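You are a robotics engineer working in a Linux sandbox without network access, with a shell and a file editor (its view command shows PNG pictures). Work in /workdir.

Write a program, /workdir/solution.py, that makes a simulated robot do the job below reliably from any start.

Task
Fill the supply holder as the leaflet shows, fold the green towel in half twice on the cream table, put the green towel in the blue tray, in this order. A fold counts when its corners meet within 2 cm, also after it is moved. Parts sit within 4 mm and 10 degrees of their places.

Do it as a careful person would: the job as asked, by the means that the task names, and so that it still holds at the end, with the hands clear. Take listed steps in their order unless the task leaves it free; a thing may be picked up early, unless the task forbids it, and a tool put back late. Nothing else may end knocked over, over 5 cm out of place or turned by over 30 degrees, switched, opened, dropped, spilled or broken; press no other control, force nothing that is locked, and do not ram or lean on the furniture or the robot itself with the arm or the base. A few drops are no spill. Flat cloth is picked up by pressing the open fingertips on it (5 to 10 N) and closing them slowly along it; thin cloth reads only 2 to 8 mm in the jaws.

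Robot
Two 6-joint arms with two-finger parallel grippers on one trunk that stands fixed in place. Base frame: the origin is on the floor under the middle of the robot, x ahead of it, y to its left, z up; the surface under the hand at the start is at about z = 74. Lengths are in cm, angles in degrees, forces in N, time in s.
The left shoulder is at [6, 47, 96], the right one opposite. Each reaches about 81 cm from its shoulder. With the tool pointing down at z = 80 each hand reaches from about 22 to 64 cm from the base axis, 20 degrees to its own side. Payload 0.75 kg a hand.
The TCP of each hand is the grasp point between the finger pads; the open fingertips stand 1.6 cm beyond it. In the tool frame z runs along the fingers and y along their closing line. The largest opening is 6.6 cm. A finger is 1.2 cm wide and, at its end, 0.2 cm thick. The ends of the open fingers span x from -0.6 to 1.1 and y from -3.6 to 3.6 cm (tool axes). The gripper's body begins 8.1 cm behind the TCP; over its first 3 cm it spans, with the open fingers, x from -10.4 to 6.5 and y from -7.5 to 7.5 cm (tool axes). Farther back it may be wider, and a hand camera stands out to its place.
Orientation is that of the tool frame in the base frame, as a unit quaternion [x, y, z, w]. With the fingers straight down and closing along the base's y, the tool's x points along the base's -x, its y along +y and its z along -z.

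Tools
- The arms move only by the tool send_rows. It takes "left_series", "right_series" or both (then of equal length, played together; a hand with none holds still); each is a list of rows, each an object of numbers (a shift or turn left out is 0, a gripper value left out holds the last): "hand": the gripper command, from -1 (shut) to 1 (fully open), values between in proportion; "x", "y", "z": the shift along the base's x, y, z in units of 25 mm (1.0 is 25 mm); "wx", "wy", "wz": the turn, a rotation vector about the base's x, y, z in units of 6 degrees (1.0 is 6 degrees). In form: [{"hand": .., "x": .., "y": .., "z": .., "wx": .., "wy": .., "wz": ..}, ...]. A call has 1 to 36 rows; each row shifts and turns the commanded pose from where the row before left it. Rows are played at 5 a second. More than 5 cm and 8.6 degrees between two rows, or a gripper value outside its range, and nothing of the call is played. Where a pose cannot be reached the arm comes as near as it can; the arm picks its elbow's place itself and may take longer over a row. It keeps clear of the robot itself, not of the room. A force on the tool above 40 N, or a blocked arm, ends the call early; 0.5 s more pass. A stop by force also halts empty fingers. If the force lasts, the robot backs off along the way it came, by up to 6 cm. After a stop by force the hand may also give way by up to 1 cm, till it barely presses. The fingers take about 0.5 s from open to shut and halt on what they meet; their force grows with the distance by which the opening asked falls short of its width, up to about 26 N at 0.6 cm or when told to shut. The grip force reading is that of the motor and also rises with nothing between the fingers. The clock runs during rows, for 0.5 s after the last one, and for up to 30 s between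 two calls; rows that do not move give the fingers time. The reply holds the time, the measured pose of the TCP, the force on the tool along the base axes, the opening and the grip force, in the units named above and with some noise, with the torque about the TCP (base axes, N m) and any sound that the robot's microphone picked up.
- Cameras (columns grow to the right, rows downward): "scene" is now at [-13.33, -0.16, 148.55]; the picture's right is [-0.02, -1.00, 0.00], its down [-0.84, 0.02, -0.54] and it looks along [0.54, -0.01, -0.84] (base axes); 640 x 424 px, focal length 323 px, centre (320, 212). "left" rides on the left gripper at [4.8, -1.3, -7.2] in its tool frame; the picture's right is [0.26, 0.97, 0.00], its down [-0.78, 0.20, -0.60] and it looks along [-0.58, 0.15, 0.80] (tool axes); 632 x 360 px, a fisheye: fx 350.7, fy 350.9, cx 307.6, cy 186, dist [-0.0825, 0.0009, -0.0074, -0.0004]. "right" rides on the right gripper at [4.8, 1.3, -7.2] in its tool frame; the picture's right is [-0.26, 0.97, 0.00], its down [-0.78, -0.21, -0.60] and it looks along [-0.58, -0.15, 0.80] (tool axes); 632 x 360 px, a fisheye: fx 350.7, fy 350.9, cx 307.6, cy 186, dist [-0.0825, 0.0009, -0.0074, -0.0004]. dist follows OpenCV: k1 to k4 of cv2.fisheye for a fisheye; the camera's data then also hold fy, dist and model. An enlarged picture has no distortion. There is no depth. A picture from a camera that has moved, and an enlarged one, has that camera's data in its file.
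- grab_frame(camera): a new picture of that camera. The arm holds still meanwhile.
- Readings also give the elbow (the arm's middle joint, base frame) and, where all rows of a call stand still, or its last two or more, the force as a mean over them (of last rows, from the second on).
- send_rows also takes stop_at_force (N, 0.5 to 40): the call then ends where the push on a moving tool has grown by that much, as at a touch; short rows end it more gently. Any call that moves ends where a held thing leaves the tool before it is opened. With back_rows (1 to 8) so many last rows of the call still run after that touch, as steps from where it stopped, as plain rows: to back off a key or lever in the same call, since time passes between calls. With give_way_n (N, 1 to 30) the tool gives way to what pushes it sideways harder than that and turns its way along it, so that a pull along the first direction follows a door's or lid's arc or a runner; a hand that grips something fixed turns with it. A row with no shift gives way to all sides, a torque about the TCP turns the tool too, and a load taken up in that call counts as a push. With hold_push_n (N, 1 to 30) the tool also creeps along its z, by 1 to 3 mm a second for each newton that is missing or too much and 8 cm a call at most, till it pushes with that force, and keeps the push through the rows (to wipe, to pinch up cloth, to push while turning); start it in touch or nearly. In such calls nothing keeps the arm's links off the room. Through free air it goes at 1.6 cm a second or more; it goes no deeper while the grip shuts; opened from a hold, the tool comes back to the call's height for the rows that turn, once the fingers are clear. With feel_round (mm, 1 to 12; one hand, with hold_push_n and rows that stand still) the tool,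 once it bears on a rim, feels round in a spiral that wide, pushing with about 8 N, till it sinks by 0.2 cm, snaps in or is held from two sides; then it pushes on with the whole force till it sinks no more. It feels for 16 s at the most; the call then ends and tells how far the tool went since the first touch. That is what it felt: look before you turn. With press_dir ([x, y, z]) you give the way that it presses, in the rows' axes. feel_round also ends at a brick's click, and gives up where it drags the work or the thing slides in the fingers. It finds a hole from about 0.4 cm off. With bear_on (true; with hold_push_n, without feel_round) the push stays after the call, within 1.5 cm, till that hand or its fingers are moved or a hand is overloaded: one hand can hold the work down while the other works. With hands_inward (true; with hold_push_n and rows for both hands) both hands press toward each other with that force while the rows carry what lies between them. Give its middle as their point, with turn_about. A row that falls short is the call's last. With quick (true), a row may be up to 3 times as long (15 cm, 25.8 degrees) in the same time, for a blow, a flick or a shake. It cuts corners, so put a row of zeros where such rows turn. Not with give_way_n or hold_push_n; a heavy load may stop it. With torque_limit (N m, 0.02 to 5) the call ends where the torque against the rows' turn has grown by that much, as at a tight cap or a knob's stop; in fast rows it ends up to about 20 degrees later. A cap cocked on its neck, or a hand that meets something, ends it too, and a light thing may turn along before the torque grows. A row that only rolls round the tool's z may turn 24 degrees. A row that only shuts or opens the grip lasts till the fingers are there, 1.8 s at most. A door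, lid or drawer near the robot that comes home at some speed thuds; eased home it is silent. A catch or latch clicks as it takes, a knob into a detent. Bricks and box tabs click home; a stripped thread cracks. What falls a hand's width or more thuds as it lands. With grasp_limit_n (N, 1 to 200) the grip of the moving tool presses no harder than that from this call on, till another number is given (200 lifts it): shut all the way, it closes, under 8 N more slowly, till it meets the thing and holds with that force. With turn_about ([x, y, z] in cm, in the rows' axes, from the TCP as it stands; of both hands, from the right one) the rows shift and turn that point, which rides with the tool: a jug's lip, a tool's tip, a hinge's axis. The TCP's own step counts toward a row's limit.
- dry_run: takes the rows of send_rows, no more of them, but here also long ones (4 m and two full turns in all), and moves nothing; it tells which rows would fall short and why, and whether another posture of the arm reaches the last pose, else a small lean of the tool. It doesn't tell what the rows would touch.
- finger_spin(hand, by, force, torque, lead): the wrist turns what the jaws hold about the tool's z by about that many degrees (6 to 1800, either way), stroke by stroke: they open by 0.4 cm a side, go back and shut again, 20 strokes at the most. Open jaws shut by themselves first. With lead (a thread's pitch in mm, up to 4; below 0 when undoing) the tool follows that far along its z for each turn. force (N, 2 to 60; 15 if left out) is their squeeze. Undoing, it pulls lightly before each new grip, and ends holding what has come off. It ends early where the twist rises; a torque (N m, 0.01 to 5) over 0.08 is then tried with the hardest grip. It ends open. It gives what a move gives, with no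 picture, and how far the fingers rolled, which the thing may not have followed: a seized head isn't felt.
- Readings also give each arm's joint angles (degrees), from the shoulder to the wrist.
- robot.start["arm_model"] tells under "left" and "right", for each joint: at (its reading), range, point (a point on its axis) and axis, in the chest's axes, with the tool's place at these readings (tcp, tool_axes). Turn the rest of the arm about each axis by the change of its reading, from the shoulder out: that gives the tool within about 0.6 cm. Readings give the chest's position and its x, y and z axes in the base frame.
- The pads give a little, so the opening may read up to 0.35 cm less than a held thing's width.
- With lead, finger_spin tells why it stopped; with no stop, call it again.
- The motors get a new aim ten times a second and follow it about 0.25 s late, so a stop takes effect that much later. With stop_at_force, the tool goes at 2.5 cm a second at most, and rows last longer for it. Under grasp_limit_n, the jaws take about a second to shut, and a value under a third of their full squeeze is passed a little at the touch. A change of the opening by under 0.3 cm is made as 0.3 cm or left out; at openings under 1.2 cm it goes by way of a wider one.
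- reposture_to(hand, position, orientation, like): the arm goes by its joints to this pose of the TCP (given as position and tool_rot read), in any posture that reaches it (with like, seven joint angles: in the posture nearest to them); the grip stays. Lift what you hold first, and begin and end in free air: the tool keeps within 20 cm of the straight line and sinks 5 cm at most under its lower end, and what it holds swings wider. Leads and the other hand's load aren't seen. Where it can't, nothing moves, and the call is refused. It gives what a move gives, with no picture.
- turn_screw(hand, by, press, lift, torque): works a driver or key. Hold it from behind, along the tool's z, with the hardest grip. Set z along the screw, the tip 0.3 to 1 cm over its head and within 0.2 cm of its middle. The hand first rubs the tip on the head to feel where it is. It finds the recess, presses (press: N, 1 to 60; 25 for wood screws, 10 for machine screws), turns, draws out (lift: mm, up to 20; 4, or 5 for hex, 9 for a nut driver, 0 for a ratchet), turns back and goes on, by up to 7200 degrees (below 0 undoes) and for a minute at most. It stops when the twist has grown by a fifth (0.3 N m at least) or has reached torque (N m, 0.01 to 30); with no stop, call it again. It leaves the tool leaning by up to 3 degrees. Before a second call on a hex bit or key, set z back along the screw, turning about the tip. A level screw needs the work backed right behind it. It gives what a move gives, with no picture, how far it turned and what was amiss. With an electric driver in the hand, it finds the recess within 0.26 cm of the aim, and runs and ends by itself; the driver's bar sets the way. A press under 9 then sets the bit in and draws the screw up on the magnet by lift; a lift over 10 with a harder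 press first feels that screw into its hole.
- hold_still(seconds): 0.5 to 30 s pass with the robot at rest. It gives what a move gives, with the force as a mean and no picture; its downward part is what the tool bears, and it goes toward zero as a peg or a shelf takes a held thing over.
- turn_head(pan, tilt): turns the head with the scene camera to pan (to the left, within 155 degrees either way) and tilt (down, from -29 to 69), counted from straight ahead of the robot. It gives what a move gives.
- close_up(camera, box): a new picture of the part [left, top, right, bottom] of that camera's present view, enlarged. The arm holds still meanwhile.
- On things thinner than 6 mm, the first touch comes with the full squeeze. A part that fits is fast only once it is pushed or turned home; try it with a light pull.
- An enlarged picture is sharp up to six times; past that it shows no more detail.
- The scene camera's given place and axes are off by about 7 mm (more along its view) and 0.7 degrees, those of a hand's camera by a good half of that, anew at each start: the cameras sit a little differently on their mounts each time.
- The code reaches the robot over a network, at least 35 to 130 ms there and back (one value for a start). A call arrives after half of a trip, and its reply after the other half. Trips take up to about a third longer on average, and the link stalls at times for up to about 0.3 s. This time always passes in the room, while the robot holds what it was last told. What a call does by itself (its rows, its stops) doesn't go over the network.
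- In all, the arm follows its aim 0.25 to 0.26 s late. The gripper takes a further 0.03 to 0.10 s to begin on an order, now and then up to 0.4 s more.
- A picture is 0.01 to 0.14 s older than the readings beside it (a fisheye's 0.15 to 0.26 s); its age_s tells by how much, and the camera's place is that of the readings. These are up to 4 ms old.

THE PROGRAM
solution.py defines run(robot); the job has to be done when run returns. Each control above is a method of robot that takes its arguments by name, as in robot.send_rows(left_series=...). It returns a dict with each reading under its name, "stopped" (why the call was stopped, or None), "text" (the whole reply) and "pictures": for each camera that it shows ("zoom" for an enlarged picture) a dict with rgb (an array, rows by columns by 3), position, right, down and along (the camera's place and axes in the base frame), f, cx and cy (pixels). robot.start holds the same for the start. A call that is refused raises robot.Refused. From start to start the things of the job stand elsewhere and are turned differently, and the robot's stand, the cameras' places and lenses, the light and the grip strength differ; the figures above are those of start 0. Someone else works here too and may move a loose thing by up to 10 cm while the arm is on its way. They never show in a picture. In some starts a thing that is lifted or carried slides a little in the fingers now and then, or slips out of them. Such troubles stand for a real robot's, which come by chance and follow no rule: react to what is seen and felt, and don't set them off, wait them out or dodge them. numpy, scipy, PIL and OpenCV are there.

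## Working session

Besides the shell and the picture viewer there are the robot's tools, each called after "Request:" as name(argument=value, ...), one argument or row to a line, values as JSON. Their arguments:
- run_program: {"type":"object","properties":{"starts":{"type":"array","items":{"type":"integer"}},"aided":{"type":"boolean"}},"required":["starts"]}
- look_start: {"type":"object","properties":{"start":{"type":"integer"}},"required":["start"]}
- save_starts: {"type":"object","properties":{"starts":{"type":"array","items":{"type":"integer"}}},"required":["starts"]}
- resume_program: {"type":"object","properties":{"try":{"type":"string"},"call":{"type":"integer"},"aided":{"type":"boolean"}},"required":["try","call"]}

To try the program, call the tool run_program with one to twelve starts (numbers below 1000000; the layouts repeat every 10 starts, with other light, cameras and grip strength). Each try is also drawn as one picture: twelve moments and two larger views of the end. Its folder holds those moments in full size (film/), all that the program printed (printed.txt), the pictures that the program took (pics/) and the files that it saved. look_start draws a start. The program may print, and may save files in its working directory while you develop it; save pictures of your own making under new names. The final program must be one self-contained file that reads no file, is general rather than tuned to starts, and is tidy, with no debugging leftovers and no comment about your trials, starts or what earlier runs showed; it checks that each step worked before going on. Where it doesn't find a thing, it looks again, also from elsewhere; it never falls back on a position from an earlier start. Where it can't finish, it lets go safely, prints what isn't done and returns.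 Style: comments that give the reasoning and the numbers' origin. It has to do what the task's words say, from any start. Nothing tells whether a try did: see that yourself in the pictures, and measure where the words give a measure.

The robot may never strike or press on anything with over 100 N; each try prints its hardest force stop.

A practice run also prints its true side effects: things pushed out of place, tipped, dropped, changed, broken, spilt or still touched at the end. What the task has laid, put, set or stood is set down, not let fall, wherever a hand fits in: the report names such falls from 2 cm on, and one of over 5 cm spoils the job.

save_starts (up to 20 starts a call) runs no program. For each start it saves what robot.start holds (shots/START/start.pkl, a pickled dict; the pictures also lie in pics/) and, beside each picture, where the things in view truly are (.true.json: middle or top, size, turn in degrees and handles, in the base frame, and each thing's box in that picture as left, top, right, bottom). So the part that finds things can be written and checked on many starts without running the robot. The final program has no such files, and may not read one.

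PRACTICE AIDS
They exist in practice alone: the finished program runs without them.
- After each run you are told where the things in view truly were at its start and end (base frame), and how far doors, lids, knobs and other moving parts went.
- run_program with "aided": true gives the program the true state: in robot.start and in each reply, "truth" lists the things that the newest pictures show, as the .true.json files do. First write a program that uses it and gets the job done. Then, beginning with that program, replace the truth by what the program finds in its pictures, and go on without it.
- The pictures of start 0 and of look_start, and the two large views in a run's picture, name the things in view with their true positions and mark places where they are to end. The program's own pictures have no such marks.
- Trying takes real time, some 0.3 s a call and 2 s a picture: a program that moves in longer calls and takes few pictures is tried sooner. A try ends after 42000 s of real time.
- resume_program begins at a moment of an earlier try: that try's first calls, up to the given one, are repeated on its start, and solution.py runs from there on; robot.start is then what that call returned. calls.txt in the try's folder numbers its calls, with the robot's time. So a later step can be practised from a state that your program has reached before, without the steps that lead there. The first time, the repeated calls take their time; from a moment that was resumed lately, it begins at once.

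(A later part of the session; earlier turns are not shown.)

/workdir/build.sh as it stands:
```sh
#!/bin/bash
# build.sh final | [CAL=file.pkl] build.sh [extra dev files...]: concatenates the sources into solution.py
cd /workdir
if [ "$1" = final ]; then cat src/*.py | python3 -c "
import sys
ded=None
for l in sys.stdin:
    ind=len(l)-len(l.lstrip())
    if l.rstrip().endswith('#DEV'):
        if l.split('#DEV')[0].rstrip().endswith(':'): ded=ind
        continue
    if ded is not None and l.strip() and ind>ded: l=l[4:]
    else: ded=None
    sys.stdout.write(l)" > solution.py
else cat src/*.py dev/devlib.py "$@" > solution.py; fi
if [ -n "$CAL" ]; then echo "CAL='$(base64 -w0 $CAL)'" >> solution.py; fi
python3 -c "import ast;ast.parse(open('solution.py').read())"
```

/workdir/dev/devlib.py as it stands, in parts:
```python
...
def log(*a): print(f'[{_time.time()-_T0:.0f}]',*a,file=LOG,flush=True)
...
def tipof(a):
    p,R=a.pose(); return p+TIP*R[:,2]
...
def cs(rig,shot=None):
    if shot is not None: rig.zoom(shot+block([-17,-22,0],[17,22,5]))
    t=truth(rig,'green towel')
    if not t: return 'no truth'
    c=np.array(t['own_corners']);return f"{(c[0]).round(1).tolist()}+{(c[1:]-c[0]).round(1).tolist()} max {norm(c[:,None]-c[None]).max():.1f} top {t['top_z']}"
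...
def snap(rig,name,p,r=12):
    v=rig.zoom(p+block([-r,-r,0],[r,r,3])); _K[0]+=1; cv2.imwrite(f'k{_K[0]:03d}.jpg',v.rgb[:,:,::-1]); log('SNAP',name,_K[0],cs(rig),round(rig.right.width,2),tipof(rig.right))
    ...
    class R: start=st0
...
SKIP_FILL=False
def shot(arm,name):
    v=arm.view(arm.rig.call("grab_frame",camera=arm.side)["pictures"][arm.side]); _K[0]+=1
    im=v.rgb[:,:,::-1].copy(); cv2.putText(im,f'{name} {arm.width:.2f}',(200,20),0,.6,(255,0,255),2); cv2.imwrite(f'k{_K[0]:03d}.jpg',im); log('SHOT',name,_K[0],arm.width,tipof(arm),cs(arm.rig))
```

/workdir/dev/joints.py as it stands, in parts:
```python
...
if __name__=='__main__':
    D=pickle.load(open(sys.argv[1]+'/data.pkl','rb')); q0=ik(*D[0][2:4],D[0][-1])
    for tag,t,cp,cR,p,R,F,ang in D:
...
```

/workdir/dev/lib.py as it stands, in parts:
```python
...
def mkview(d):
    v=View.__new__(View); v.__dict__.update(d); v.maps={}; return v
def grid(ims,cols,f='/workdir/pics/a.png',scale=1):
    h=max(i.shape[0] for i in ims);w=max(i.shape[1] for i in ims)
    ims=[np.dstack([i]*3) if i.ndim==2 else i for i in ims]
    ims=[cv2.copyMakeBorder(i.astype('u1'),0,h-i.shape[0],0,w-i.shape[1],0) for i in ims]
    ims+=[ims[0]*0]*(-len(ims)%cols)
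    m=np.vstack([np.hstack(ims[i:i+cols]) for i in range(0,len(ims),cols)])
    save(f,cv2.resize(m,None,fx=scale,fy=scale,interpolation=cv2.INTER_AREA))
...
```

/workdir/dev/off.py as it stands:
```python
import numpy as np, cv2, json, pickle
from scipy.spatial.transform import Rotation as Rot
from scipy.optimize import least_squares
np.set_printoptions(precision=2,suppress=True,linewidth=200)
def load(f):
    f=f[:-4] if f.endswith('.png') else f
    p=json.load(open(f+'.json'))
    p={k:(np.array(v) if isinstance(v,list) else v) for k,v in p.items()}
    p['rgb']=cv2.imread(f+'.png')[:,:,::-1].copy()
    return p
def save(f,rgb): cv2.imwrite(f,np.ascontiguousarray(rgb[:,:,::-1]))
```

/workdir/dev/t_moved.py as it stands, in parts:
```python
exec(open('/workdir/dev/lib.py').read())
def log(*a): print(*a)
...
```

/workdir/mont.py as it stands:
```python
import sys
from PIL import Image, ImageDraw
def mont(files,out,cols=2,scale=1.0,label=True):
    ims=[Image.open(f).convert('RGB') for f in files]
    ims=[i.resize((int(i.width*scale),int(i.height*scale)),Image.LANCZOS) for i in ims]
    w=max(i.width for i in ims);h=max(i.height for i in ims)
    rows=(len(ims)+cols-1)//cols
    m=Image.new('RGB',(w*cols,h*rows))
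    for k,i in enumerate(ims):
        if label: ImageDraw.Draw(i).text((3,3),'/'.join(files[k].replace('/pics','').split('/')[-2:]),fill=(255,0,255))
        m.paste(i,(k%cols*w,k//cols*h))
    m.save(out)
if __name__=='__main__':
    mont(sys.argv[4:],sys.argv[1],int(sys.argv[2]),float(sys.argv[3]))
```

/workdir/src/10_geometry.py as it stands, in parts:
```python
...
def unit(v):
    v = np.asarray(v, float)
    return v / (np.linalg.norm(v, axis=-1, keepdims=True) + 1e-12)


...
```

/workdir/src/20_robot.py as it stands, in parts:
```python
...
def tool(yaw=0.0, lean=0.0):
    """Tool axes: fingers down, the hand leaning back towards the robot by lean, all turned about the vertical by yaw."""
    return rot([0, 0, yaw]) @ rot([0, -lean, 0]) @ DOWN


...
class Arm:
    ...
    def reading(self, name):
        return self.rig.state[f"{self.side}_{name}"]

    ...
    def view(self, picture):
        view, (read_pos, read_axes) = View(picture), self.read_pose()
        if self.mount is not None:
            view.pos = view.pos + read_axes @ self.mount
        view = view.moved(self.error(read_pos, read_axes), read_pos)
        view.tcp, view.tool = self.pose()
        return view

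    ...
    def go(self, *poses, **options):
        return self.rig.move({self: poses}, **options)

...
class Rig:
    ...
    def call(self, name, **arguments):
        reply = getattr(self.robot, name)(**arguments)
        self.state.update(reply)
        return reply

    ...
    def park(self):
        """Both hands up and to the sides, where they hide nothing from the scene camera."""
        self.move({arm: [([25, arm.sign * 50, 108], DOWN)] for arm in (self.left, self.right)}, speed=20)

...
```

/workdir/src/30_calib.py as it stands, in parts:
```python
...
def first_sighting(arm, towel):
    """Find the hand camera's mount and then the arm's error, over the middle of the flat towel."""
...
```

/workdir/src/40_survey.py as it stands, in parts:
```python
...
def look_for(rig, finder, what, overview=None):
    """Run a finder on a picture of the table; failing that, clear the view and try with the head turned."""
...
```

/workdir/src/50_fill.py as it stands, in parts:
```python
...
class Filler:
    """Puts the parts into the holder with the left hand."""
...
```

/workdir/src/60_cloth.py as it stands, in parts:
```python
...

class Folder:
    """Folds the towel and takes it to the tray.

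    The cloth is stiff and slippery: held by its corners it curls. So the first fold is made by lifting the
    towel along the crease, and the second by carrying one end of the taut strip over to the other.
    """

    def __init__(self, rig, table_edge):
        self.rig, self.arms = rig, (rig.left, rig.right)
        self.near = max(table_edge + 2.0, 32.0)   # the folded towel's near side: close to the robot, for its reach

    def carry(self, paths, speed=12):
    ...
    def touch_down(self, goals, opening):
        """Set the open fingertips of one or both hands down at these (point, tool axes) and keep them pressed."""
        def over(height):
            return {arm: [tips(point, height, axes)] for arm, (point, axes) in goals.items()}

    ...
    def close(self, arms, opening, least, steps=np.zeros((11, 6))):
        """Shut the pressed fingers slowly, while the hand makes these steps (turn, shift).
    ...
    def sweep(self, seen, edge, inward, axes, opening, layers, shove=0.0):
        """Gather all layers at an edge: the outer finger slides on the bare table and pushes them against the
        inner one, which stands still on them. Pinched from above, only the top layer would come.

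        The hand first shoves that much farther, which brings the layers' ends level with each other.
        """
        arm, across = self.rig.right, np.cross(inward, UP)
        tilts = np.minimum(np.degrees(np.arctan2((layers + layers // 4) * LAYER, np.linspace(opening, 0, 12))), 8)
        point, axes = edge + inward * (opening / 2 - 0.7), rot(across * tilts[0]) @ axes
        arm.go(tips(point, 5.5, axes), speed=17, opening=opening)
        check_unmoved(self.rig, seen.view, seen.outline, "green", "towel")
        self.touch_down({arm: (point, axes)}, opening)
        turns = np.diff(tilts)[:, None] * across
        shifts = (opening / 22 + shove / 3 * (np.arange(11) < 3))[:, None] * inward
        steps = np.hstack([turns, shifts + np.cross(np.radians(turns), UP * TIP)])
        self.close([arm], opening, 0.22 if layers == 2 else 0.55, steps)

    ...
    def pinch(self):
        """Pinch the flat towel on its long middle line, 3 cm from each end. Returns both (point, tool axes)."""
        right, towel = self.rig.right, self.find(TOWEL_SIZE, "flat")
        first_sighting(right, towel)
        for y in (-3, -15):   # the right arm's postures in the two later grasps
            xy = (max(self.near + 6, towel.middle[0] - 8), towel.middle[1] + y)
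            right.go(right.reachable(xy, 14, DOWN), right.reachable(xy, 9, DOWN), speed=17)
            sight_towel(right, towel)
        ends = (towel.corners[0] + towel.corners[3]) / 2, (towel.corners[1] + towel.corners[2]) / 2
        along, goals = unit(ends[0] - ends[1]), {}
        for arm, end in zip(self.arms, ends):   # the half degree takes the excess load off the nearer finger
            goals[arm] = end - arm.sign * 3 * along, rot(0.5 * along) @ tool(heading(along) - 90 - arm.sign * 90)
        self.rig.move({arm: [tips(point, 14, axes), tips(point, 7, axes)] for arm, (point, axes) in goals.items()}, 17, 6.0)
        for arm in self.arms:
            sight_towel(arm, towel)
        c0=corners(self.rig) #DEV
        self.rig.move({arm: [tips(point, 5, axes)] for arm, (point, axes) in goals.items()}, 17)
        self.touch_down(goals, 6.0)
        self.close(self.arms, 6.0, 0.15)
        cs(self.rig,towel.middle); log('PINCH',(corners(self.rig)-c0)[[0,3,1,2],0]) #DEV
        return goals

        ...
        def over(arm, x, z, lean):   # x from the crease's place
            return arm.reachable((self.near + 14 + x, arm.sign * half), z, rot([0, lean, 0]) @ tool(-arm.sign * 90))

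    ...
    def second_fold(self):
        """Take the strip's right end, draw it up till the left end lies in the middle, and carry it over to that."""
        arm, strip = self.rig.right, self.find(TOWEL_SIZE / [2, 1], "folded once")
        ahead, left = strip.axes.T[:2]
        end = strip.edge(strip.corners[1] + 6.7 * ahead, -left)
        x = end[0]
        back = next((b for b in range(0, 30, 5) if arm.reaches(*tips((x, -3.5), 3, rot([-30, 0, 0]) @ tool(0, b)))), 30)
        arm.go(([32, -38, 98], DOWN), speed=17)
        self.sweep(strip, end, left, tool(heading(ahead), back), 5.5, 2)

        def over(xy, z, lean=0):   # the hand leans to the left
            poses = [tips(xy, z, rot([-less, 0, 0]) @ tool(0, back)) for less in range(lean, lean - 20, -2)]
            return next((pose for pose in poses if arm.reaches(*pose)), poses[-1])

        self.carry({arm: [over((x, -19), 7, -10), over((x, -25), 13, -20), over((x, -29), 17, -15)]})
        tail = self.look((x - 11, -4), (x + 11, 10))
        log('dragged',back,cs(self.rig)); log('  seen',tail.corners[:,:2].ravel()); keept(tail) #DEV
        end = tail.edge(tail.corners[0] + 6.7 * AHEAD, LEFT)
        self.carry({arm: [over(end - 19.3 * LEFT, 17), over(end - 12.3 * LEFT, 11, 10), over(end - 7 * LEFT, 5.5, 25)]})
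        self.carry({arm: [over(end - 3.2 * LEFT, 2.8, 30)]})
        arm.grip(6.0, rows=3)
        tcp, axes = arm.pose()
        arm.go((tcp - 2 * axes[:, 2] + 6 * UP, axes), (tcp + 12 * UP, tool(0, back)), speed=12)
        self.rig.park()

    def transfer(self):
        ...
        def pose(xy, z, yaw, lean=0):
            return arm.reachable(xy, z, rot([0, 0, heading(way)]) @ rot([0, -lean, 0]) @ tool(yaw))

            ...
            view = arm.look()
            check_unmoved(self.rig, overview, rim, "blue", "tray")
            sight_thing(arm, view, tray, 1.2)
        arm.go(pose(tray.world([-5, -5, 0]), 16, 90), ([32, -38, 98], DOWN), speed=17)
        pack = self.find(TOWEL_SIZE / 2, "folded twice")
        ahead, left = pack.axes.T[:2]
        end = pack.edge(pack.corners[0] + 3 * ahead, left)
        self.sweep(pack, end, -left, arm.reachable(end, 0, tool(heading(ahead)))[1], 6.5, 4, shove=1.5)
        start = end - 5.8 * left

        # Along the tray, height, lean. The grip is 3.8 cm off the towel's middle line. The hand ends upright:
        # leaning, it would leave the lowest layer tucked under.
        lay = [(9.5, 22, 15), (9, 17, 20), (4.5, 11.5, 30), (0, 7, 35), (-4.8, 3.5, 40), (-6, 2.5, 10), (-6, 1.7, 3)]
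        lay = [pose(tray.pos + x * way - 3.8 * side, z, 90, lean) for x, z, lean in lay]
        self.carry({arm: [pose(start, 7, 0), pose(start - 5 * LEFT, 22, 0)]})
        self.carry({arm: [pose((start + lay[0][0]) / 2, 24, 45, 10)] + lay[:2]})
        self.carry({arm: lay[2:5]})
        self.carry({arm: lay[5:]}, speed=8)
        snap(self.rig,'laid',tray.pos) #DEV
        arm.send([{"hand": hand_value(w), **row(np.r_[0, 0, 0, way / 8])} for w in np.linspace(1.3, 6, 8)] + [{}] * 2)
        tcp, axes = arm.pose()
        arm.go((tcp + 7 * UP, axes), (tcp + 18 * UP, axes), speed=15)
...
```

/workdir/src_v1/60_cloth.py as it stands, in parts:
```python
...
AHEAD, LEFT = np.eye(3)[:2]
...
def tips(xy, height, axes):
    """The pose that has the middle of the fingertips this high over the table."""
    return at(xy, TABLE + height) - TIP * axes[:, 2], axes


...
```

```bash
cd /workdir; for d in runs/062_*; do grep "\] P " $d/log.txt | cut -d' ' -f3- | sed "s/^/${d: -3} /; s/  */ /g"; done | sort -k5,5n -k3,3 -k9,9n
```

```text
206 2 L w 4.8 off -0.6 at -0.59 drift 0.33 touch [-0.59 0.2 ] gather [ 2.76 -1.94] width 0.84 left 4.5
205 2 L w 4.8 off -0.6 at -0.42 drift 0.53 touch [0.22 0. ] gather [ 2.15 -1.99] width 0.21 left 0.7
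209 1 L w 4.8 off -0.1 at 0.67 drift 0.15 touch [0.84 0.18] gather [ 1.62 -1.87] width 0.28 left 0.9
212 1 L w 4.8 off 0.5 at 0.94 drift 0.14 touch [0.21 0.28] gather [ 2.55 -1.29] width 0.46 left 1.8
205 0 L w 4.8 off 0.5 at 1.15 drift 0.15 touch [0.8 0.28] gather [ 2.61 -1.6 ] width 0.28 left 0.6
206 0 L w 4.8 off 0.6 at 1.15 drift 0.24 touch [0.7 0.2] gather [ 3.49 -1.4 ] width 0.23 left 3.3
206 2 R w 4.8 off -0.5 at -0.48 drift 0.45 touch [ 0.31 -0.1 ] gather [ 1.18 -1.32] width 0.84 left 1.3
205 2 R w 4.8 off -0.8 at -0.36 drift -0.0 touch [0.48 0. ] gather [ 2.39 -0.29] width 0.21 left 0.9
212 1 R w 4.8 off -0.6 at -0.01 drift 0.07 touch [0.68 0.11] gather [ 1.16 -2.01] width 0.26 left 0.6
206 0 R w 4.8 off 0.4 at 0.5 drift 0.3 touch [ 0.2 -0. ] gather [ 2.49 -1.4 ] width 0.23 left 0.3
205 0 R w 4.8 off 0.3 at 0.95 drift 0.14 touch [0.5 0. ] gather [ 2.91 -1.51] width 0.25 left 0.5
209 1 R w 4.8 off 0.5 at 1.19 drift 0.12 touch [ 0.7 -0.1] gather [2.61 1.1 ] width 0.28 left 2.3
208 0 L w 5.4 off -0.6 at -0.3 drift 0.47 touch [0.59 0.08] gather [ 1.97 -2.42] width 0.23 left 0.5
204 0 L w 5.4 off -0.3 at -0.13 drift 0.36 touch [0.4 0. ] gather [ 2.21 -2.31] width 0.2 left 0.7
212 2 L w 5.4 off -0.4 at 0.02 drift 0.15 touch [0.21 0.18] gather [ 3.09 -2.19] width 0.26 left 2.5
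207 0 L w 5.4 off -0.6 at 0.03 drift 0.23 touch [0.81 0.18] gather [ 2.09 -2.1 ] width 0.5 left 0.7
204 1 L w 5.4 off -0.2 at 0.17 drift 0.35 touch [0.51 0.09] gather [ 2.21 -1.81] width 0.77 left 0.8
210 2 L w 5.4 off 0.3 at 0.41 drift 0.36 touch [0. 0.] gather [ 2.81 -2.4 ] width 0.24 left 4.9
206 1 L w 5.4 off 0.4 at 0.59 drift 0.37 touch [-0.01 0.2 ] gather [ 0.7 -1.81] width 0.99 left 3.5
210 2 R w 5.4 off -0.7 at -0.62 drift 0.52 touch [ 0.2 -0.1] gather [ 1.7 -1.8] width 0.34 left 0.6
208 0 R w 5.4 off -0.8 at -0.2 drift 0.24 touch [0.71 0.27] gather [ 3.43 -0.94] width 0.33 left 0.9
212 2 R w 5.4 off -0.4 at -0.11 drift 0.33 touch [0.29 0. ] gather [ 2.11 -1.7 ] width 0.23 left 0.7
206 1 R w 5.4 off 0.0 at 0.18 drift 0.31 touch [0.31 0. ] gather [ 2.53 -1.42] width 0.61 left 1.1
207 0 R w 5.4 off -0.4 at 0.41 drift 0.2 touch [0.81 0.11] gather [ 2.79 -2.42] width 0.48 left 1.3
204 1 R w 5.4 off 0.4 at 1.04 drift 0.25 touch [0.58 0.22] gather [ 2.68 -1.62] width 0.48 left 1.1
204 0 R w 5.4 off 0.8 at 1.39 drift 0.38 touch [0.7 0.11] gather [ 2.22 -2.21] width 0.48 left 0.9
207 2 L w 6.0 off -0.9 at -0.75 drift 0.56 touch [0.21 0. ] gather [ 1.74 -2.31] width 0.44 left 0.8
210 0 L w 6.0 off -0.7 at -0.56 drift 0.07 touch [0.2 0. ] gather [ 3.31 -1.8 ] width 0.38 left 0.4
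209 2 L w 6.0 off -0.5 at -0.39 drift 0.28 touch [ 0.11 -0.01] gather [ 3.79 -2.59] width 0.62 left 4.2
205 1 L w 6.0 off -0.6 at -0.15 drift 0.41 touch [0.2 0. ] gather [ 2.09 -1.72] width 0.21 left 0.7
204 2 L w 6.0 off -0.3 at -0.14 drift 0.37 touch [0. 0.] gather [ 2.22 -1.91] width 0.37 left 0.6
212 0 L w 6.0 off -0.3 at -0.01 drift 0.11 touch [0.3 0. ] gather [ 3.95 -3.02] width 0.26 left 1.9
209 0 L w 6.0 off 0.3 at 0.37 drift 0.16 touch [ 0.41 -0.01] gather [ 2.62 -1.31] width 1.05 left 1.3
208 1 L w 6.0 off 0.0 at 0.43 drift 0.46 touch [0.55 0.15] gather [ 2.07 -1.13] width 0.59 left 0.4
207 1 L w 6.0 off 0.2 at 0.51 drift 0.13 touch [0.43 0.37] gather [ 2.08 -1.72] width 0.59 left 0.4
210 1 L w 6.0 off 0.7 at 1.05 drift 0.48 touch [0.51 0.09] gather [ 4.28 -2.89] width 0.24 left 3.1
208 2 L w 6.0 off 0.6 at 1.06 drift 0.42 touch [0.44 0.07] gather [ 3.64 -2.63] width 0.63 left 3.9
209 0 R w 6.0 off -0.8 at -0.48 drift 0.28 touch [0.2 0. ] gather [ 2.91 -4.2 ] width 0.93 left 4.8
209 2 R w 6.0 off -0.4 at -0.2 drift 0.47 touch [0.4 0. ] gather [ 2.93 -0.95] width 0.53 left 3.5
205 1 R w 6.0 off -0.6 at 0.2 drift 0.44 touch [0.89 0.41] gather [ 3.98 -3.42] width 0.22 left 1.7
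208 2 R w 6.0 off -0.5 at 0.28 drift 0.37 touch [ 0.73 -0.22] gather [3.14 0.98] width 0.69 left 6.2
207 1 R w 6.0 off -0.2 at 0.53 drift 0.38 touch [0.69 0. ] gather [ 3.76 -2.54] width 0.42 left 2.6
210 0 R w 6.0 off 0.5 at 0.55 drift 0.52 touch [ 0.2 -0.1] gather [ 3.31 -0.99] width 0.36 left 0.5
210 1 R w 6.0 off -0.1 at 0.62 drift 0.24 touch [0.59 0.11] gather [ 2.16 -1.39] width 0.22 left 0.5
207 2 R w 6.0 off 0.2 at 0.68 drift 0.14 touch [0.69 0. ] gather [ 3.39 -2.3 ] width 0.53 left 3.0
204 2 R w 6.0 off 0.8 at 0.98 drift 0.28 touch [0.2 0. ] gather [ 3.61 -2.2 ] width 0.61 left 1.8
208 1 R w 6.0 off 0.9 at 1.23 drift 0.42 touch [0.27 0.02] gather [ 4.53 -4.46] width 0.49 left 6.7
212 0 R w 6.0 off 0.6 at 1.51 drift 0.43 touch [0.69 0.23] gather [ 2.34 -1.53] width 0.7 left 1.0
```

```bash
cd /workdir
cat > dev/t_pinch.py <<'E'
exec(open('/workdir/dev/lib.py').read())
ims=[]
for d in sorted(glob.glob('/workdir/runs/062_*'))[:8]:
    D=pickle.load(open(d+'/data.pkl','rb'))
    for k,x in enumerate(D[:1]):
        for i,v in enumerate(x['views']):
            v=mkview(v); im=v.rgb.copy(); cv2.putText(im,f"{d[-3:]} {k} {'LR'[i]}",(250,20),0,.8,(255,0,255),2); ims.append(im)
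grid(ims,4,scale=.62)
E
python3 dev/t_pinch.py
```

```text
(no output)
```

View /workdir/pics/a.png

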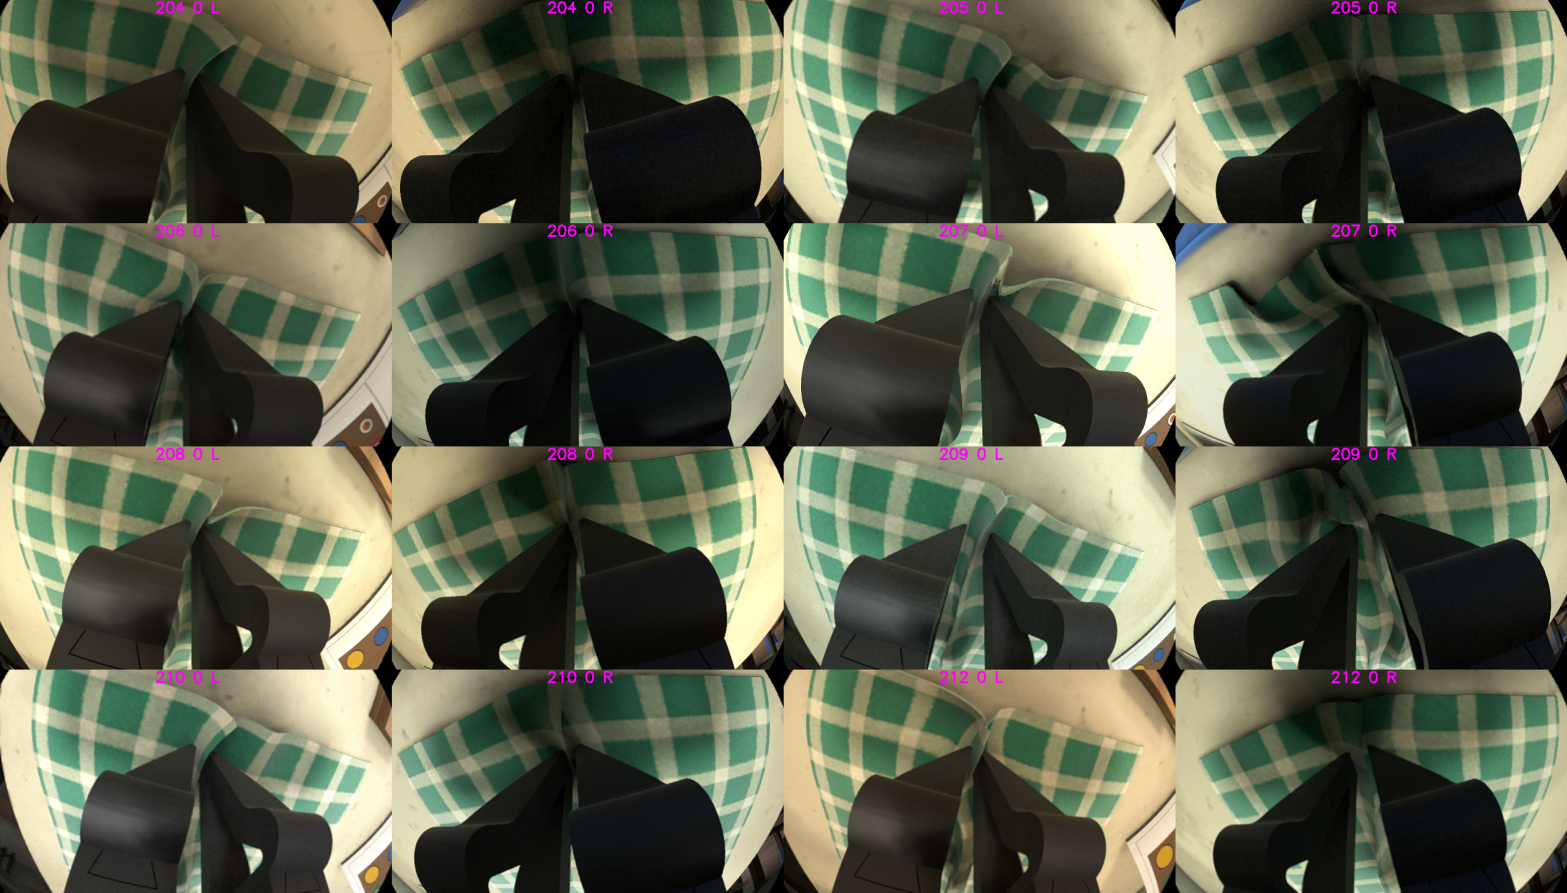

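```bash
cd /workdir; python3 - <<'E'
p='src/60_cloth.py'; s=open(p).read()
s=s.replace("""for arm, (point, axes) in goals.items()}, 17, 6.0)""","""for arm, (point, axes) in goals.items()}, 17, PINCH)""")
s=s.replace("self.touch_down(goals, 6.0)\n        self.close(self.arms, 6.0, 0.15)","self.touch_down(goals, PINCH)\n        self.close(self.arms, PINCH, 0.15)")
s=s.replace("\n\n\nclass Folder:","\nPINCH = 5.2   # opening for the first crease: wider, the fingers gather a lopsided double pleat; narrower, they slip\n\n\nclass Folder:")
s=s.replace("over(end - 3.2 * LEFT, 2.8, 30)","over(end - P['short'] * LEFT, 2.8, 30)")
s=s.replace("""        lay = [pose(tray.pos + x * way - 3.8 * side, z, 90, lean) for x, z, lean in lay]""",
"""        lay = [pose(tray.pos + x * way + (P['diag'] * max(x + 4.8, 0) / 14 - 3.8) * side, z, 90, lean) for x, z, lean in lay]""")
s=s.replace("""        cs(self.rig,towel.middle); log('PINCH',""","""        for a in self.arms: saveview(a,'pinch') #DEV
        cs(self.rig,towel.middle); log('PINCH',""")
s=s.replace("""        start = end - 5.8 * left
""","""        shot(arm,'shut') #DEV
        start = end - 5.8 * left
""")
s=s.replace("self.close([arm], opening, 0.22 if layers == 2 else 0.55, steps)","self.close([arm], opening, 0.15, steps)")
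open(p,'w').write(s)
E
cat >> dev/devlib.py <<'E'
def saveview(a,name):
    v=a.view(a.rig.call('grab_frame',camera=a.side)['pictures'][a.side]); _pickle.dump({k:x for k,x in v.__dict__.items() if k!='maps'},open(f'{name}_{a.side}.pkl','wb'))
def draw(robot,**k):
    rng=np.random.default_rng(int(abs(robot.start['left_position'][0]*1e4+robot.start['pictures']['scene']['rgb'].sum())))
    return {n:v[rng.integers(len(v))] for n,v in k.items()}
def pat(rig,spots,z=1.0):
    arm=rig.right; pack=look_for(rig,find_towel,'towel'); c=pack.corners
    for a,b in spots:
        p=c[1]+a*AHEAD+b*unit(c[0]-c[1]); R=tool(90)
        arm.go(tips(p,9,R),tips(p,4,R),speed=17,opening=0.3); arm.go(tips(p,z,R),speed=5); log('  pat',tipof(arm),arm.reading('force')); arm.go(tips(p,7,R),speed=12)
    rig.park(); snap(rig,'PATTED',pack.middle)
E
cat > dev/exp35.py <<'E'
_run=run
def run(robot):
    global P,SKIP_FILL; SKIP_FILL=True
    P=draw(robot,short=[2.6],diag=[0,4]); log('VAR',P)
    _check=Folder.check_stowed
    def chk(self):
        _check(self); pat(self.rig,[(3,7),(3,3.5)])
    Folder.check_stowed=chk
    Filler.calibrate=lambda s: first_sighting(s.arm,look_for(s.rig,find_towel,'towel'))
    _run(robot)
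E
./build.sh dev/exp35.py
cat > dev/cs.sh <<'E'
#!/bin/bash
# cloth summary: cs.sh NNN
for d in /workdir/runs/$1_*; do python3 - $d <<'P'
import sys,re
d=sys.argv[1]; out=d[-3:]+' '; last=''
def c(l):
    m=re.search(r'\]\+(\[\[.*\]\]) max (\S+) top (\S+)',l)
    return (eval(m[1]),m[2],m[3]) if m else None
for l in open(d+'/log.txt'):
    l=l.split('] ',1)[-1].rstrip(); k=c(l)
    if l.startswith('VAR'): out+=l[4:].replace("'",'')
    elif l.startswith('PINCH'): out+=' pinch'+re.sub(' +',' ',l[5:])
    elif l.startswith('  shut'): out+=' w'+'/'.join(re.findall(r'\]\), (\d\.\d+), array',l))
    elif l.startswith('SEEN folded once') and k: a=k[0]; out+=f' F1 L({a[2][0]},{a[2][1]}) R({a[1][0]-a[0][0]:.1f},{a[1][1]-a[0][1]:.1f})'
    elif l.startswith('SEEN folded twice') and k and k!=last: last=k; out+=f'\n    F2 {k[0]} {k[1]}'.replace(', ',',')
    elif l.startswith('SNAP laid'): out+=' ->'+l.split('top ')[1].split()[1] if k else ''
    elif l.startswith('SNAP') and k: out+=f'\n    {l.split()[1]} {k[0]} **{k[1]}** top {k[2]}'.replace(', ',',')
    elif l.startswith(('SETB','TROUB',' RETRY')): out+='\n    '+l
print(out)
P
done
E
```

```text
(no output)
```

Request:
run_program(
  starts=[214,215,216,217,218,219,222,223],
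  aided=true,
)

```text
start 214: the program ran to its end; ended at 90 s after 76 calls; force stops 0; side effects: none; picture: runs/063_start214/film.png
truly, at the start (base frame, cm): green wire spool middle [44.1, 29.9, 75.5], turned 84.0 degrees; red wire spool middle [34.8, 27.6, 75.5], turned 148.0 degrees; black wire spool middle [34.0, 43.8, 75.5], turned 72.0 degrees; glue bottle middle [42.9, 53.7, 77.9], turned -149.0 degrees; blue fuse jar middle [55.1, 51.4, 76.1], turned 86.0 degrees; yellow grease pot middle [30.4, 36.1, 75.6], turned 148.0 degrees; green towel middle [47.6, -1.1, 74.1], its own corners [[31.8, 18.6, 74.1], [34.8, -21.4, 74.1], [62.5, -20.4, 74.1], [59.5, 19.6, 74.1]], 100% lying open; cream table top [60.0, 1.5, 74.0], turned -90.0 degrees; towel tray top [45.0, -33.0, 74.4], turned -90.0 degrees; blue tray middle [45.0, -33.0, 75.7], turned -90.0 degrees
truly, at the end (base frame, cm): green wire spool middle [44.1, 29.9, 75.5], turned 84.0 degrees; red wire spool middle [34.8, 27.6, 75.5], turned 148.0 degrees; black wire spool middle [34.0, 43.8, 75.5], turned 72.0 degrees; glue bottle middle [42.9, 53.7, 77.9], turned -149.0 degrees; blue fuse jar middle [55.1, 51.4, 76.1], turned 86.0 degrees; yellow grease pot middle [30.4, 36.1, 75.6], turned 148.0 degrees; green towel middle [48.2, -1.6, 74.4], its own corners [[34.5, 18.3, 74.1], [38.7, -21.7, 74.1], [58.5, -21.8, 74.1], [59.2, 18.3, 74.1]], 85% lying open; cream table top [60.0, 1.5, 74.0], turned -90.0 degrees; towel tray top [45.0, -33.0, 74.4], turned -90.0 degrees; blue tray middle [45.0, -33.0, 75.7], turned -90.0 degrees
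Setback: the towel has been moved.
Stopped: the towel does not lie folded once: it measures 24 by 40 cm. Not done: fold it again; put it in the tray.

start 215: the program ran to its end; ended at 173 s after 133 calls; force stops 0; side effects: none; picture: runs/063_start215/film.png
truly, at the start (base frame, cm): green wire spool middle [48.8, 53.8, 75.5], turned -96.0 degrees; red wire spool middle [43.6, 30.4, 75.5], turned 112.0 degrees; black wire spool middle [36.6, 29.2, 75.5], turned -179.0 degrees; glue bottle middle [39.0, 47.2, 77.9], turned -130.0 degrees; blue fuse jar middle [27.7, 30.0, 76.1], turned -71.0 degrees; yellow grease pot middle [38.2, 39.0, 75.6], turned 31.0 degrees; green towel middle [50.7, 0.0, 74.1], its own corners [[35.8, 20.4, 74.1], [37.0, -19.7, 74.1], [64.7, -19.9, 74.1], [63.5, 20.2, 74.1]], 100% lying open; cream table top [60.0, 1.5, 74.0], turned -90.0 degrees; towel tray top [45.0, -33.0, 74.4], turned -90.0 degrees; blue tray middle [45.0, -33.0, 75.7], turned -90.0 degrees
truly, at the end (base frame, cm): green wire spool middle [48.8, 53.8, 75.5], turned -96.0 degrees; red wire spool middle [43.6, 30.4, 75.5], turned 112.0 degrees; black wire spool middle [36.6, 29.2, 75.5], turned -179.0 degrees; glue bottle middle [39.0, 47.2, 77.9], turned -130.0 degrees; blue fuse jar middle [27.7, 30.0, 76.1], turned -71.0 degrees; yellow grease pot middle [38.2, 39.0, 75.6], turned 31.0 degrees; green towel middle [45.6, -34.4, 75.4], its own corners [[38.4, -40.4, 74.5], [34.1, -40.0, 74.6], [34.2, -39.3, 74.7], [50.8, -40.8, 74.5]], 26% lying open; cream table top [60.0, 1.5, 74.0], turned -90.0 degrees; towel tray top [45.0, -33.0, 74.4], turned -90.0 degrees; blue tray middle [45.0, -33.0, 75.7], turned -90.0 degrees
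Setback: the towel has been moved.
All done.

start 216: the program ran to its end; ended at 88 s after 76 calls; force stops 0; side effects: none; picture: runs/063_start216/film.png
truly, at the start (base frame, cm): green wire spool middle [37.5, 50.0, 75.5], turned 9.0 degrees; red wire spool middle [33.7, 41.1, 75.5], turned 110.0 degrees; black wire spool middle [39.0, 30.3, 75.5], turned -22.0 degrees; glue bottle middle [30.3, 33.9, 77.9], turned 122.0 degrees; blue fuse jar middle [26.6, 51.8, 76.1], turned -160.0 degrees; yellow grease pot middle [26.1, 41.6, 75.6], turned 119.0 degrees; green towel middle [43.9, 1.6, 74.1], its own corners [[30.1, 22.7, 74.1], [29.3, -17.4, 74.1], [57.0, -19.0, 74.1], [57.8, 21.1, 74.1]], 100% lying open; cream table top [55.0, 1.5, 74.0], turned -90.0 degrees; towel tray top [40.0, -33.0, 74.4], turned -90.0 degrees; blue tray middle [40.0, -33.0, 75.7], turned -90.0 degrees; leaflet middle [71.9, 22.1, 87.3], turned -93.0 degrees
truly, at the end (base frame, cm): green wire spool middle [37.5, 50.0, 75.5], turned 9.0 degrees; red wire spool middle [33.7, 41.1, 75.5], turned 110.0 degrees; black wire spool middle [39.0, 30.3, 75.5], turned -22.0 degrees; glue bottle middle [30.3, 33.9, 77.9], turned 122.0 degrees; blue fuse jar middle [26.6, 51.8, 76.1], turned -160.0 degrees; yellow grease pot middle [26.1, 41.6, 75.6], turned 119.0 degrees; green towel middle [44.5, 1.2, 74.2], its own corners [[33.0, 22.5, 74.1], [31.7, -17.5, 74.1], [55.1, -19.4, 74.1], [56.5, 20.6, 74.1]], 91% lying open; cream table top [55.0, 1.5, 74.0], turned -90.0 degrees; towel tray top [40.0, -33.0, 74.4], turned -90.0 degrees; blue tray middle [40.0, -33.0, 75.7], turned -90.0 degrees
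Setback: the towel has been moved.
Stopped: the towel does not lie folded once: it measures 25 by 40 cm. Not done: fold it again; put it in the tray.

start 217: the program ran to its end; ended at 173 s after 134 calls; force stops 0; side effects: none; picture: runs/063_start217/film.png
truly, at the start (base frame, cm): green wire spool middle [46.6, 47.4, 75.5], turned 171.0 degrees; red wire spool middle [42.5, 29.0, 75.5], turned -100.0 degrees; black wire spool middle [51.5, 30.7, 75.5], turned -166.0 degrees; glue bottle middle [49.1, 37.0, 77.9], turned -175.0 degrees; blue fuse jar middle [42.7, 37.4, 76.1], turned 32.0 degrees; yellow grease pot middle [62.8, 51.9, 75.6], turned 32.0 degrees; green towel middle [52.9, -1.1, 74.1], its own corners [[37.3, 18.7, 74.1], [40.0, -21.3, 74.1], [67.6, -20.5, 74.1], [65.0, 19.5, 74.1]], 100% lying open; cream table top [70.0, 1.5, 74.0], turned -90.0 degrees; towel tray top [55.0, -33.0, 74.4], turned -90.0 degrees; blue tray middle [55.0, -33.0, 75.7], turned -90.0 degrees
truly, at the end (base frame, cm): green wire spool middle [46.6, 47.4, 75.5], turned 171.0 degrees; red wire spool middle [42.5, 29.0, 75.5], turned -100.0 degrees; black wire spool middle [51.5, 30.7, 75.5], turned -166.0 degrees; glue bottle middle [49.1, 37.0, 77.9], turned -175.0 degrees; blue fuse jar middle [42.7, 37.4, 76.1], turned 32.0 degrees; yellow grease pot middle [62.8, 51.9, 75.6], turned 32.0 degrees; green towel middle [55.7, -33.4, 75.5], its own corners [[45.1, -39.7, 74.5], [44.7, -39.6, 74.5], [44.7, -39.2, 74.7], [59.2, -40.6, 74.5]], 27% lying open; cream table top [70.0, 1.5, 74.0], turned -90.0 degrees; towel tray top [55.0, -33.0, 74.4], turned -90.0 degrees
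Setback: the towel has been moved.
All done.

start 218: the program ran to its end; ended at 182 s after 133 calls; force stops 0; side effects: none; picture: runs/063_start218/film.png
truly, at the start (base frame, cm): green wire spool middle [39.7, 51.2, 75.5], turned 84.0 degrees; red wire spool middle [38.2, 42.1, 75.5], turned 133.0 degrees; black wire spool middle [41.4, 32.9, 75.5], turned 86.0 degrees; glue bottle middle [31.3, 30.3, 77.9], turned 83.0 degrees; blue fuse jar middle [29.2, 47.0, 76.1], turned -40.0 degrees; yellow grease pot middle [50.6, 53.5, 75.6], turned 106.0 degrees; green towel middle [48.8, 1.0, 74.1], its own corners [[30.9, 18.8, 74.1], [38.3, -20.6, 74.1], [65.7, -16.5, 74.1], [58.3, 22.9, 74.1]], 100% lying open; cream table top [60.0, 1.5, 74.0], turned -90.0 degrees; towel tray top [45.0, -33.0, 74.4], turned -90.0 degrees; blue tray middle [45.0, -33.0, 75.7], turned -90.0 degrees
truly, at the end (base frame, cm): green wire spool middle [39.7, 51.2, 75.5], turned 84.0 degrees; red wire spool middle [38.2, 42.1, 75.5], turned 133.0 degrees; black wire spool middle [41.4, 32.9, 75.5], turned 86.0 degrees; glue bottle middle [31.3, 30.3, 77.9], turned 83.0 degrees; blue fuse jar middle [29.2, 47.0, 76.1], turned -40.0 degrees; yellow grease pot middle [50.6, 53.5, 75.6], turned 106.0 degrees; green towel middle [45.5, -35.3, 75.7], its own corners [[38.4, -41.9, 74.5], [34.1, -41.2, 74.5], [34.0, -40.5, 74.7], [52.5, -41.1, 75.9]], 28% lying open; cream table top [60.0, 1.5, 74.0], turned -90.0 degrees; towel tray top [45.2, -33.9, 74.4], turned -88.0 degrees; blue tray middle [45.2, -33.9, 75.7], turned -88.0 degrees
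Setback: the towel has been moved.
All done.

start 219: the program ran to its end; ended at 161 s after 127 calls; force stops 0; side effects: none; picture: runs/063_start219/film.png
truly, at the start (base frame, cm): green wire spool middle [34.6, 45.2, 75.5], turned -155.0 degrees; red wire spool middle [45.6, 41.2, 75.5], turned 103.0 degrees; black wire spool middle [43.0, 30.3, 75.5], turned 171.0 degrees; glue bottle middle [30.0, 38.4, 77.9], turned 22.0 degrees; blue fuse jar middle [39.7, 55.8, 76.1], turned 141.0 degrees; yellow grease pot middle [34.4, 28.7, 75.6], turned -28.0 degrees; green towel middle [44.9, -0.4, 74.1], its own corners [[27.9, 18.3, 74.1], [33.4, -21.4, 74.1], [60.9, -18.7, 74.1], [55.5, 21.0, 74.1]], 100% lying open; cream table top [60.0, 1.5, 74.0], turned -90.0 degrees; towel tray top [45.0, -33.0, 74.4], turned -90.0 degrees; blue tray middle [45.0, -33.0, 75.7], turned -90.0 degrees
truly, at the end (base frame, cm): green wire spool middle [34.6, 45.2, 75.5], turned -155.0 degrees; red wire spool middle [45.6, 41.2, 75.5], turned 103.0 degrees; black wire spool middle [43.0, 30.3, 75.5], turned 171.0 degrees; glue bottle middle [30.0, 38.4, 77.9], turned 22.0 degrees; blue fuse jar middle [39.7, 55.8, 76.1], turned 141.0 degrees; yellow grease pot middle [34.4, 28.7, 75.6], turned -28.0 degrees; green towel middle [50.1, -31.1, 76.2], its own corners [[35.2, -39.8, 75.2], [58.5, -24.0, 78.8], [61.2, -24.2, 74.1], [36.3, -37.7, 74.5]], 33% lying open; cream table top [60.0, 1.5, 74.0], turned -90.0 degrees; towel tray top [45.1, -33.2, 74.4], turned -90.0 degrees; blue tray middle [45.1, -33.2, 75.7], turned -90.0 degrees
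Setback: the towel has been moved.
Stopped: the towel does not lie within the tray. Not done: put it in the tray.

start 222: the program ran to its end; ended at 180 s after 143 calls; force stops 1, the hardest at 40 N; side effects: none; picture: runs/063_start222/film.png
truly, at the start (base frame, cm): green wire spool middle [55.9, 51.4, 75.5], turned 69.0 degrees; red wire spool middle [49.5, 28.3, 75.5], turned -66.0 degrees; black wire spool middle [38.4, 42.5, 75.5], turned -151.0 degrees; glue bottle middle [38.4, 33.8, 77.9], turned 65.0 degrees; blue fuse jar middle [33.7, 53.8, 76.1], turned 80.0 degrees; yellow grease pot middle [43.2, 53.1, 75.6], turned -28.0 degrees; green towel middle [51.9, 0.5, 74.1], its own corners [[34.6, 18.9, 74.1], [40.8, -20.8, 74.1], [68.3, -17.5, 74.1], [62.1, 22.1, 74.1]], 100% lying open; cream table top [65.0, 1.5, 74.0], turned -90.0 degrees; towel tray top [50.0, -33.0, 74.4], turned -90.0 degrees; blue tray middle [50.0, -33.0, 75.7], turned -90.0 degrees
truly, at the end (base frame, cm): green wire spool middle [55.9, 51.4, 75.5], turned 69.0 degrees; red wire spool middle [49.5, 28.3, 75.5], turned -66.0 degrees; black wire spool middle [38.4, 42.5, 75.5], turned -151.0 degrees; glue bottle middle [38.4, 33.8, 77.9], turned 65.0 degrees; blue fuse jar middle [33.7, 53.8, 76.1], turned 80.0 degrees; yellow grease pot middle [43.2, 53.1, 75.6], turned -28.0 degrees; green towel middle [50.6, -33.8, 75.5], its own corners [[41.1, -39.9, 74.5], [39.9, -39.0, 74.9], [39.7, -38.8, 75.3], [57.5, -39.6, 74.9]], 27% lying open; cream table top [65.0, 1.5, 74.0], turned -90.0 degrees; towel tray top [50.0, -33.0, 74.4], turned -90.0 degrees; blue tray middle [50.0, -33.0, 75.7], turned -90.0 degrees
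Setback: the towel has been moved.
Setback: the towel has been moved.
All done.

start 223: the program ran to its end; ended at 88 s after 76 calls; force stops 0; side effects: none; picture: runs/063_start223/film.png
truly, at the start (base frame, cm): green wire spool middle [32.6, 54.3, 75.5], turned -175.0 degrees; red wire spool middle [37.7, 35.2, 75.5], turned -91.0 degrees; black wire spool middle [39.2, 27.9, 75.5], turned 89.0 degrees; glue bottle middle [47.2, 51.1, 77.9], turned -42.0 degrees; blue fuse jar middle [44.4, 42.1, 76.1], turned -132.0 degrees; yellow grease pot middle [30.3, 42.2, 75.6], turned -99.0 degrees; green towel middle [46.2, -1.3, 74.1], its own corners [[30.3, 18.4, 74.1], [33.5, -21.6, 74.1], [61.2, -20.5, 74.1], [58.0, 19.5, 74.1]], 100% lying open; cream table top [60.0, 1.5, 74.0], turned -90.0 degrees; towel tray top [45.0, -33.0, 74.4], turned -90.0 degrees
truly, at the end (base frame, cm): green wire spool middle [32.6, 54.3, 75.5], turned -175.0 degrees; red wire spool middle [37.7, 35.2, 75.5], turned -91.0 degrees; black wire spool middle [39.2, 27.9, 75.5], turned 89.0 degrees; glue bottle middle [47.2, 51.1, 77.9], turned -42.0 degrees; blue fuse jar middle [44.4, 42.1, 76.1], turned -132.0 degrees; yellow grease pot middle [30.3, 42.2, 75.6], turned -99.0 degrees; green towel middle [46.4, -0.9, 74.3], its own corners [[32.2, 18.7, 74.1], [36.0, -21.3, 74.1], [60.6, -19.7, 74.1], [54.9, 20.0, 74.1]], 92% lying open; cream table top [60.0, 1.5, 74.0], turned -90.0 degrees; towel tray top [45.0, -33.0, 74.4], turned -90.0 degrees; blue tray middle [45.0, -33.0, 75.7], turned -90.0 degrees
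Setback: the towel has been moved.
Stopped: the towel does not lie folded once: it measures 25 by 40 cm. Not done: fold it again; put it in the tray.
```

```bash
cd /workdir; dev/cs.sh 063; f=""; for d in runs/063_*; do f="$f $(ls $d/k*.jpg | tail -2 | head -1)"; done; python3 mont.py pics/a.png 4 0.6 $f
```

```text
214 {short: 2.6, diag: 0}
    SETBACK the towel has been moved w0.55/0.48 pinch [ 2.7 -1.8 2.6 -1.8] F1 L(24.7,0.0) R(19.8,-0.1)
    TROUBLE the towel does not lie folded once: it measures 24 by 40 cm
215 {short: 2.6, diag: 0}
    SETBACK the towel has been moved w0.42/0.46 pinch [ 3.2 -1.6 3.1 -1.6] F1 L(0.6,-1.4) R(0.6,-1.4) w0.68
    F2 [[-0.2,0.1,0.2],[0.2,0.2,0.9],[0.6,-1.3,-0.1]] 1.8 w0.87 ->0.34
    END [[-0.9,0.1,0.0],[-1.3,0.6,0.6],[14.3,-1.0,0.0]] **15.7** top 78.4
    PATTED [[-4.3,0.4,0.1],[-4.2,1.1,0.2],[12.4,-0.4,0.0]] **16.7** top 78.4
216 {short: 2.6, diag: 4}
    SETBACK the towel has been moved w0.76/0.99 pinch [ 3.3 -1.2 2.9 -2.1] F1 L(23.5,-1.9) R(23.4,-1.9)
    TROUBLE the towel does not lie folded once: it measures 25 by 40 cm
217 {short: 2.6, diag: 4}
    SETBACK the towel has been moved w0.22/0.22 pinch [ 3.4 -1.7 3.4 -1.3] F1 L(0.2,-1.2) R(0.2,-1.1) w0.72
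    F2 [[0.0,-0.1,0.1],[0.2,0.0,0.5],[0.3,-1.2,-0.2]] 1.4 w0.47 ->0.4
    END [[0.0,-0.2,0.2],[0.1,0.1,0.4],[13.3,-1.2,0.0]] **13.4** top 79.7
    PATTED [[-0.4,0.1,0.0],[-0.4,0.5,0.2],[14.1,-0.9,0.0]] **14.6** top 79.8
218 {short: 2.6, diag: 0}
    SETBACK the towel has been moved w0.22/0.42 pinch [ 2.6 -2.1 3.6 -1.1] F1 L(0.3,-1.4) R(0.4,-1.3) w0.62
    F2 [[0.3,0.3,0.2],[0.5,0.1,1.0],[0.3,-1.3,-0.1]] 1.8 w0.84 ->0.36
    END [[-0.2,0.4,0.0],[-0.3,0.9,0.1],[16.3,-0.1,1.3]] **16.7** top 79.1
    PATTED [[-4.3,0.7,0.0],[-4.4,1.4,0.2],[14.1,0.8,1.4]] **18.5** top 79.2
219 {short: 2.6, diag: 4}
    SETBACK the towel has been moved w0.66/0.38 pinch [ 3.3 -1.7 3.3 -1.5] F1 L(0.3,-1.5) R(0.4,-1.4) w1.08
    F2 [[6.6,-1.5,0.3],[5.0,-17.9,6.0],[1.9,0.6,0.0]] 19.7 w0.63 ->0.32
    END [[23.3,15.8,3.6],[26.0,15.6,-1.1],[1.1,2.1,-0.7]] **30.3** top 80.6
    TROUBLE the towel does not lie within the tray
222 {short: 2.6, diag: 0}
    SETBACK the towel has been moved
    SETBACK the towel has been moved w0.2/0.2 pinch [ 3.3 -1.4 3.5 -0.9] F1 L(-0.1,-1.3) R(0.2,-1.4) w0.3
    F2 [[0.8,-0.1,0.2],[1.2,-0.2,1.1],[0.0,-1.3,-0.1]] 2.0 w0.86 ->0.4
    END [[-0.3,1.0,0.0],[-0.8,1.4,0.8],[16.5,0.1,0.4]] **17.4** top 78.5
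    PATTED [[-1.2,0.9,0.4],[-1.4,1.1,0.8],[16.4,0.3,0.4]] **17.8** top 78.6
223 {short: 2.6, diag: 0}
    SETBACK the towel has been moved w0.81/0.76 pinch [ 2.4 -1.7 2.8 -1.4] F1 L(22.7,1.3) R(24.6,1.6)
    TROUBLE the towel does not lie folded once: it measures 25 by 40 cm
```

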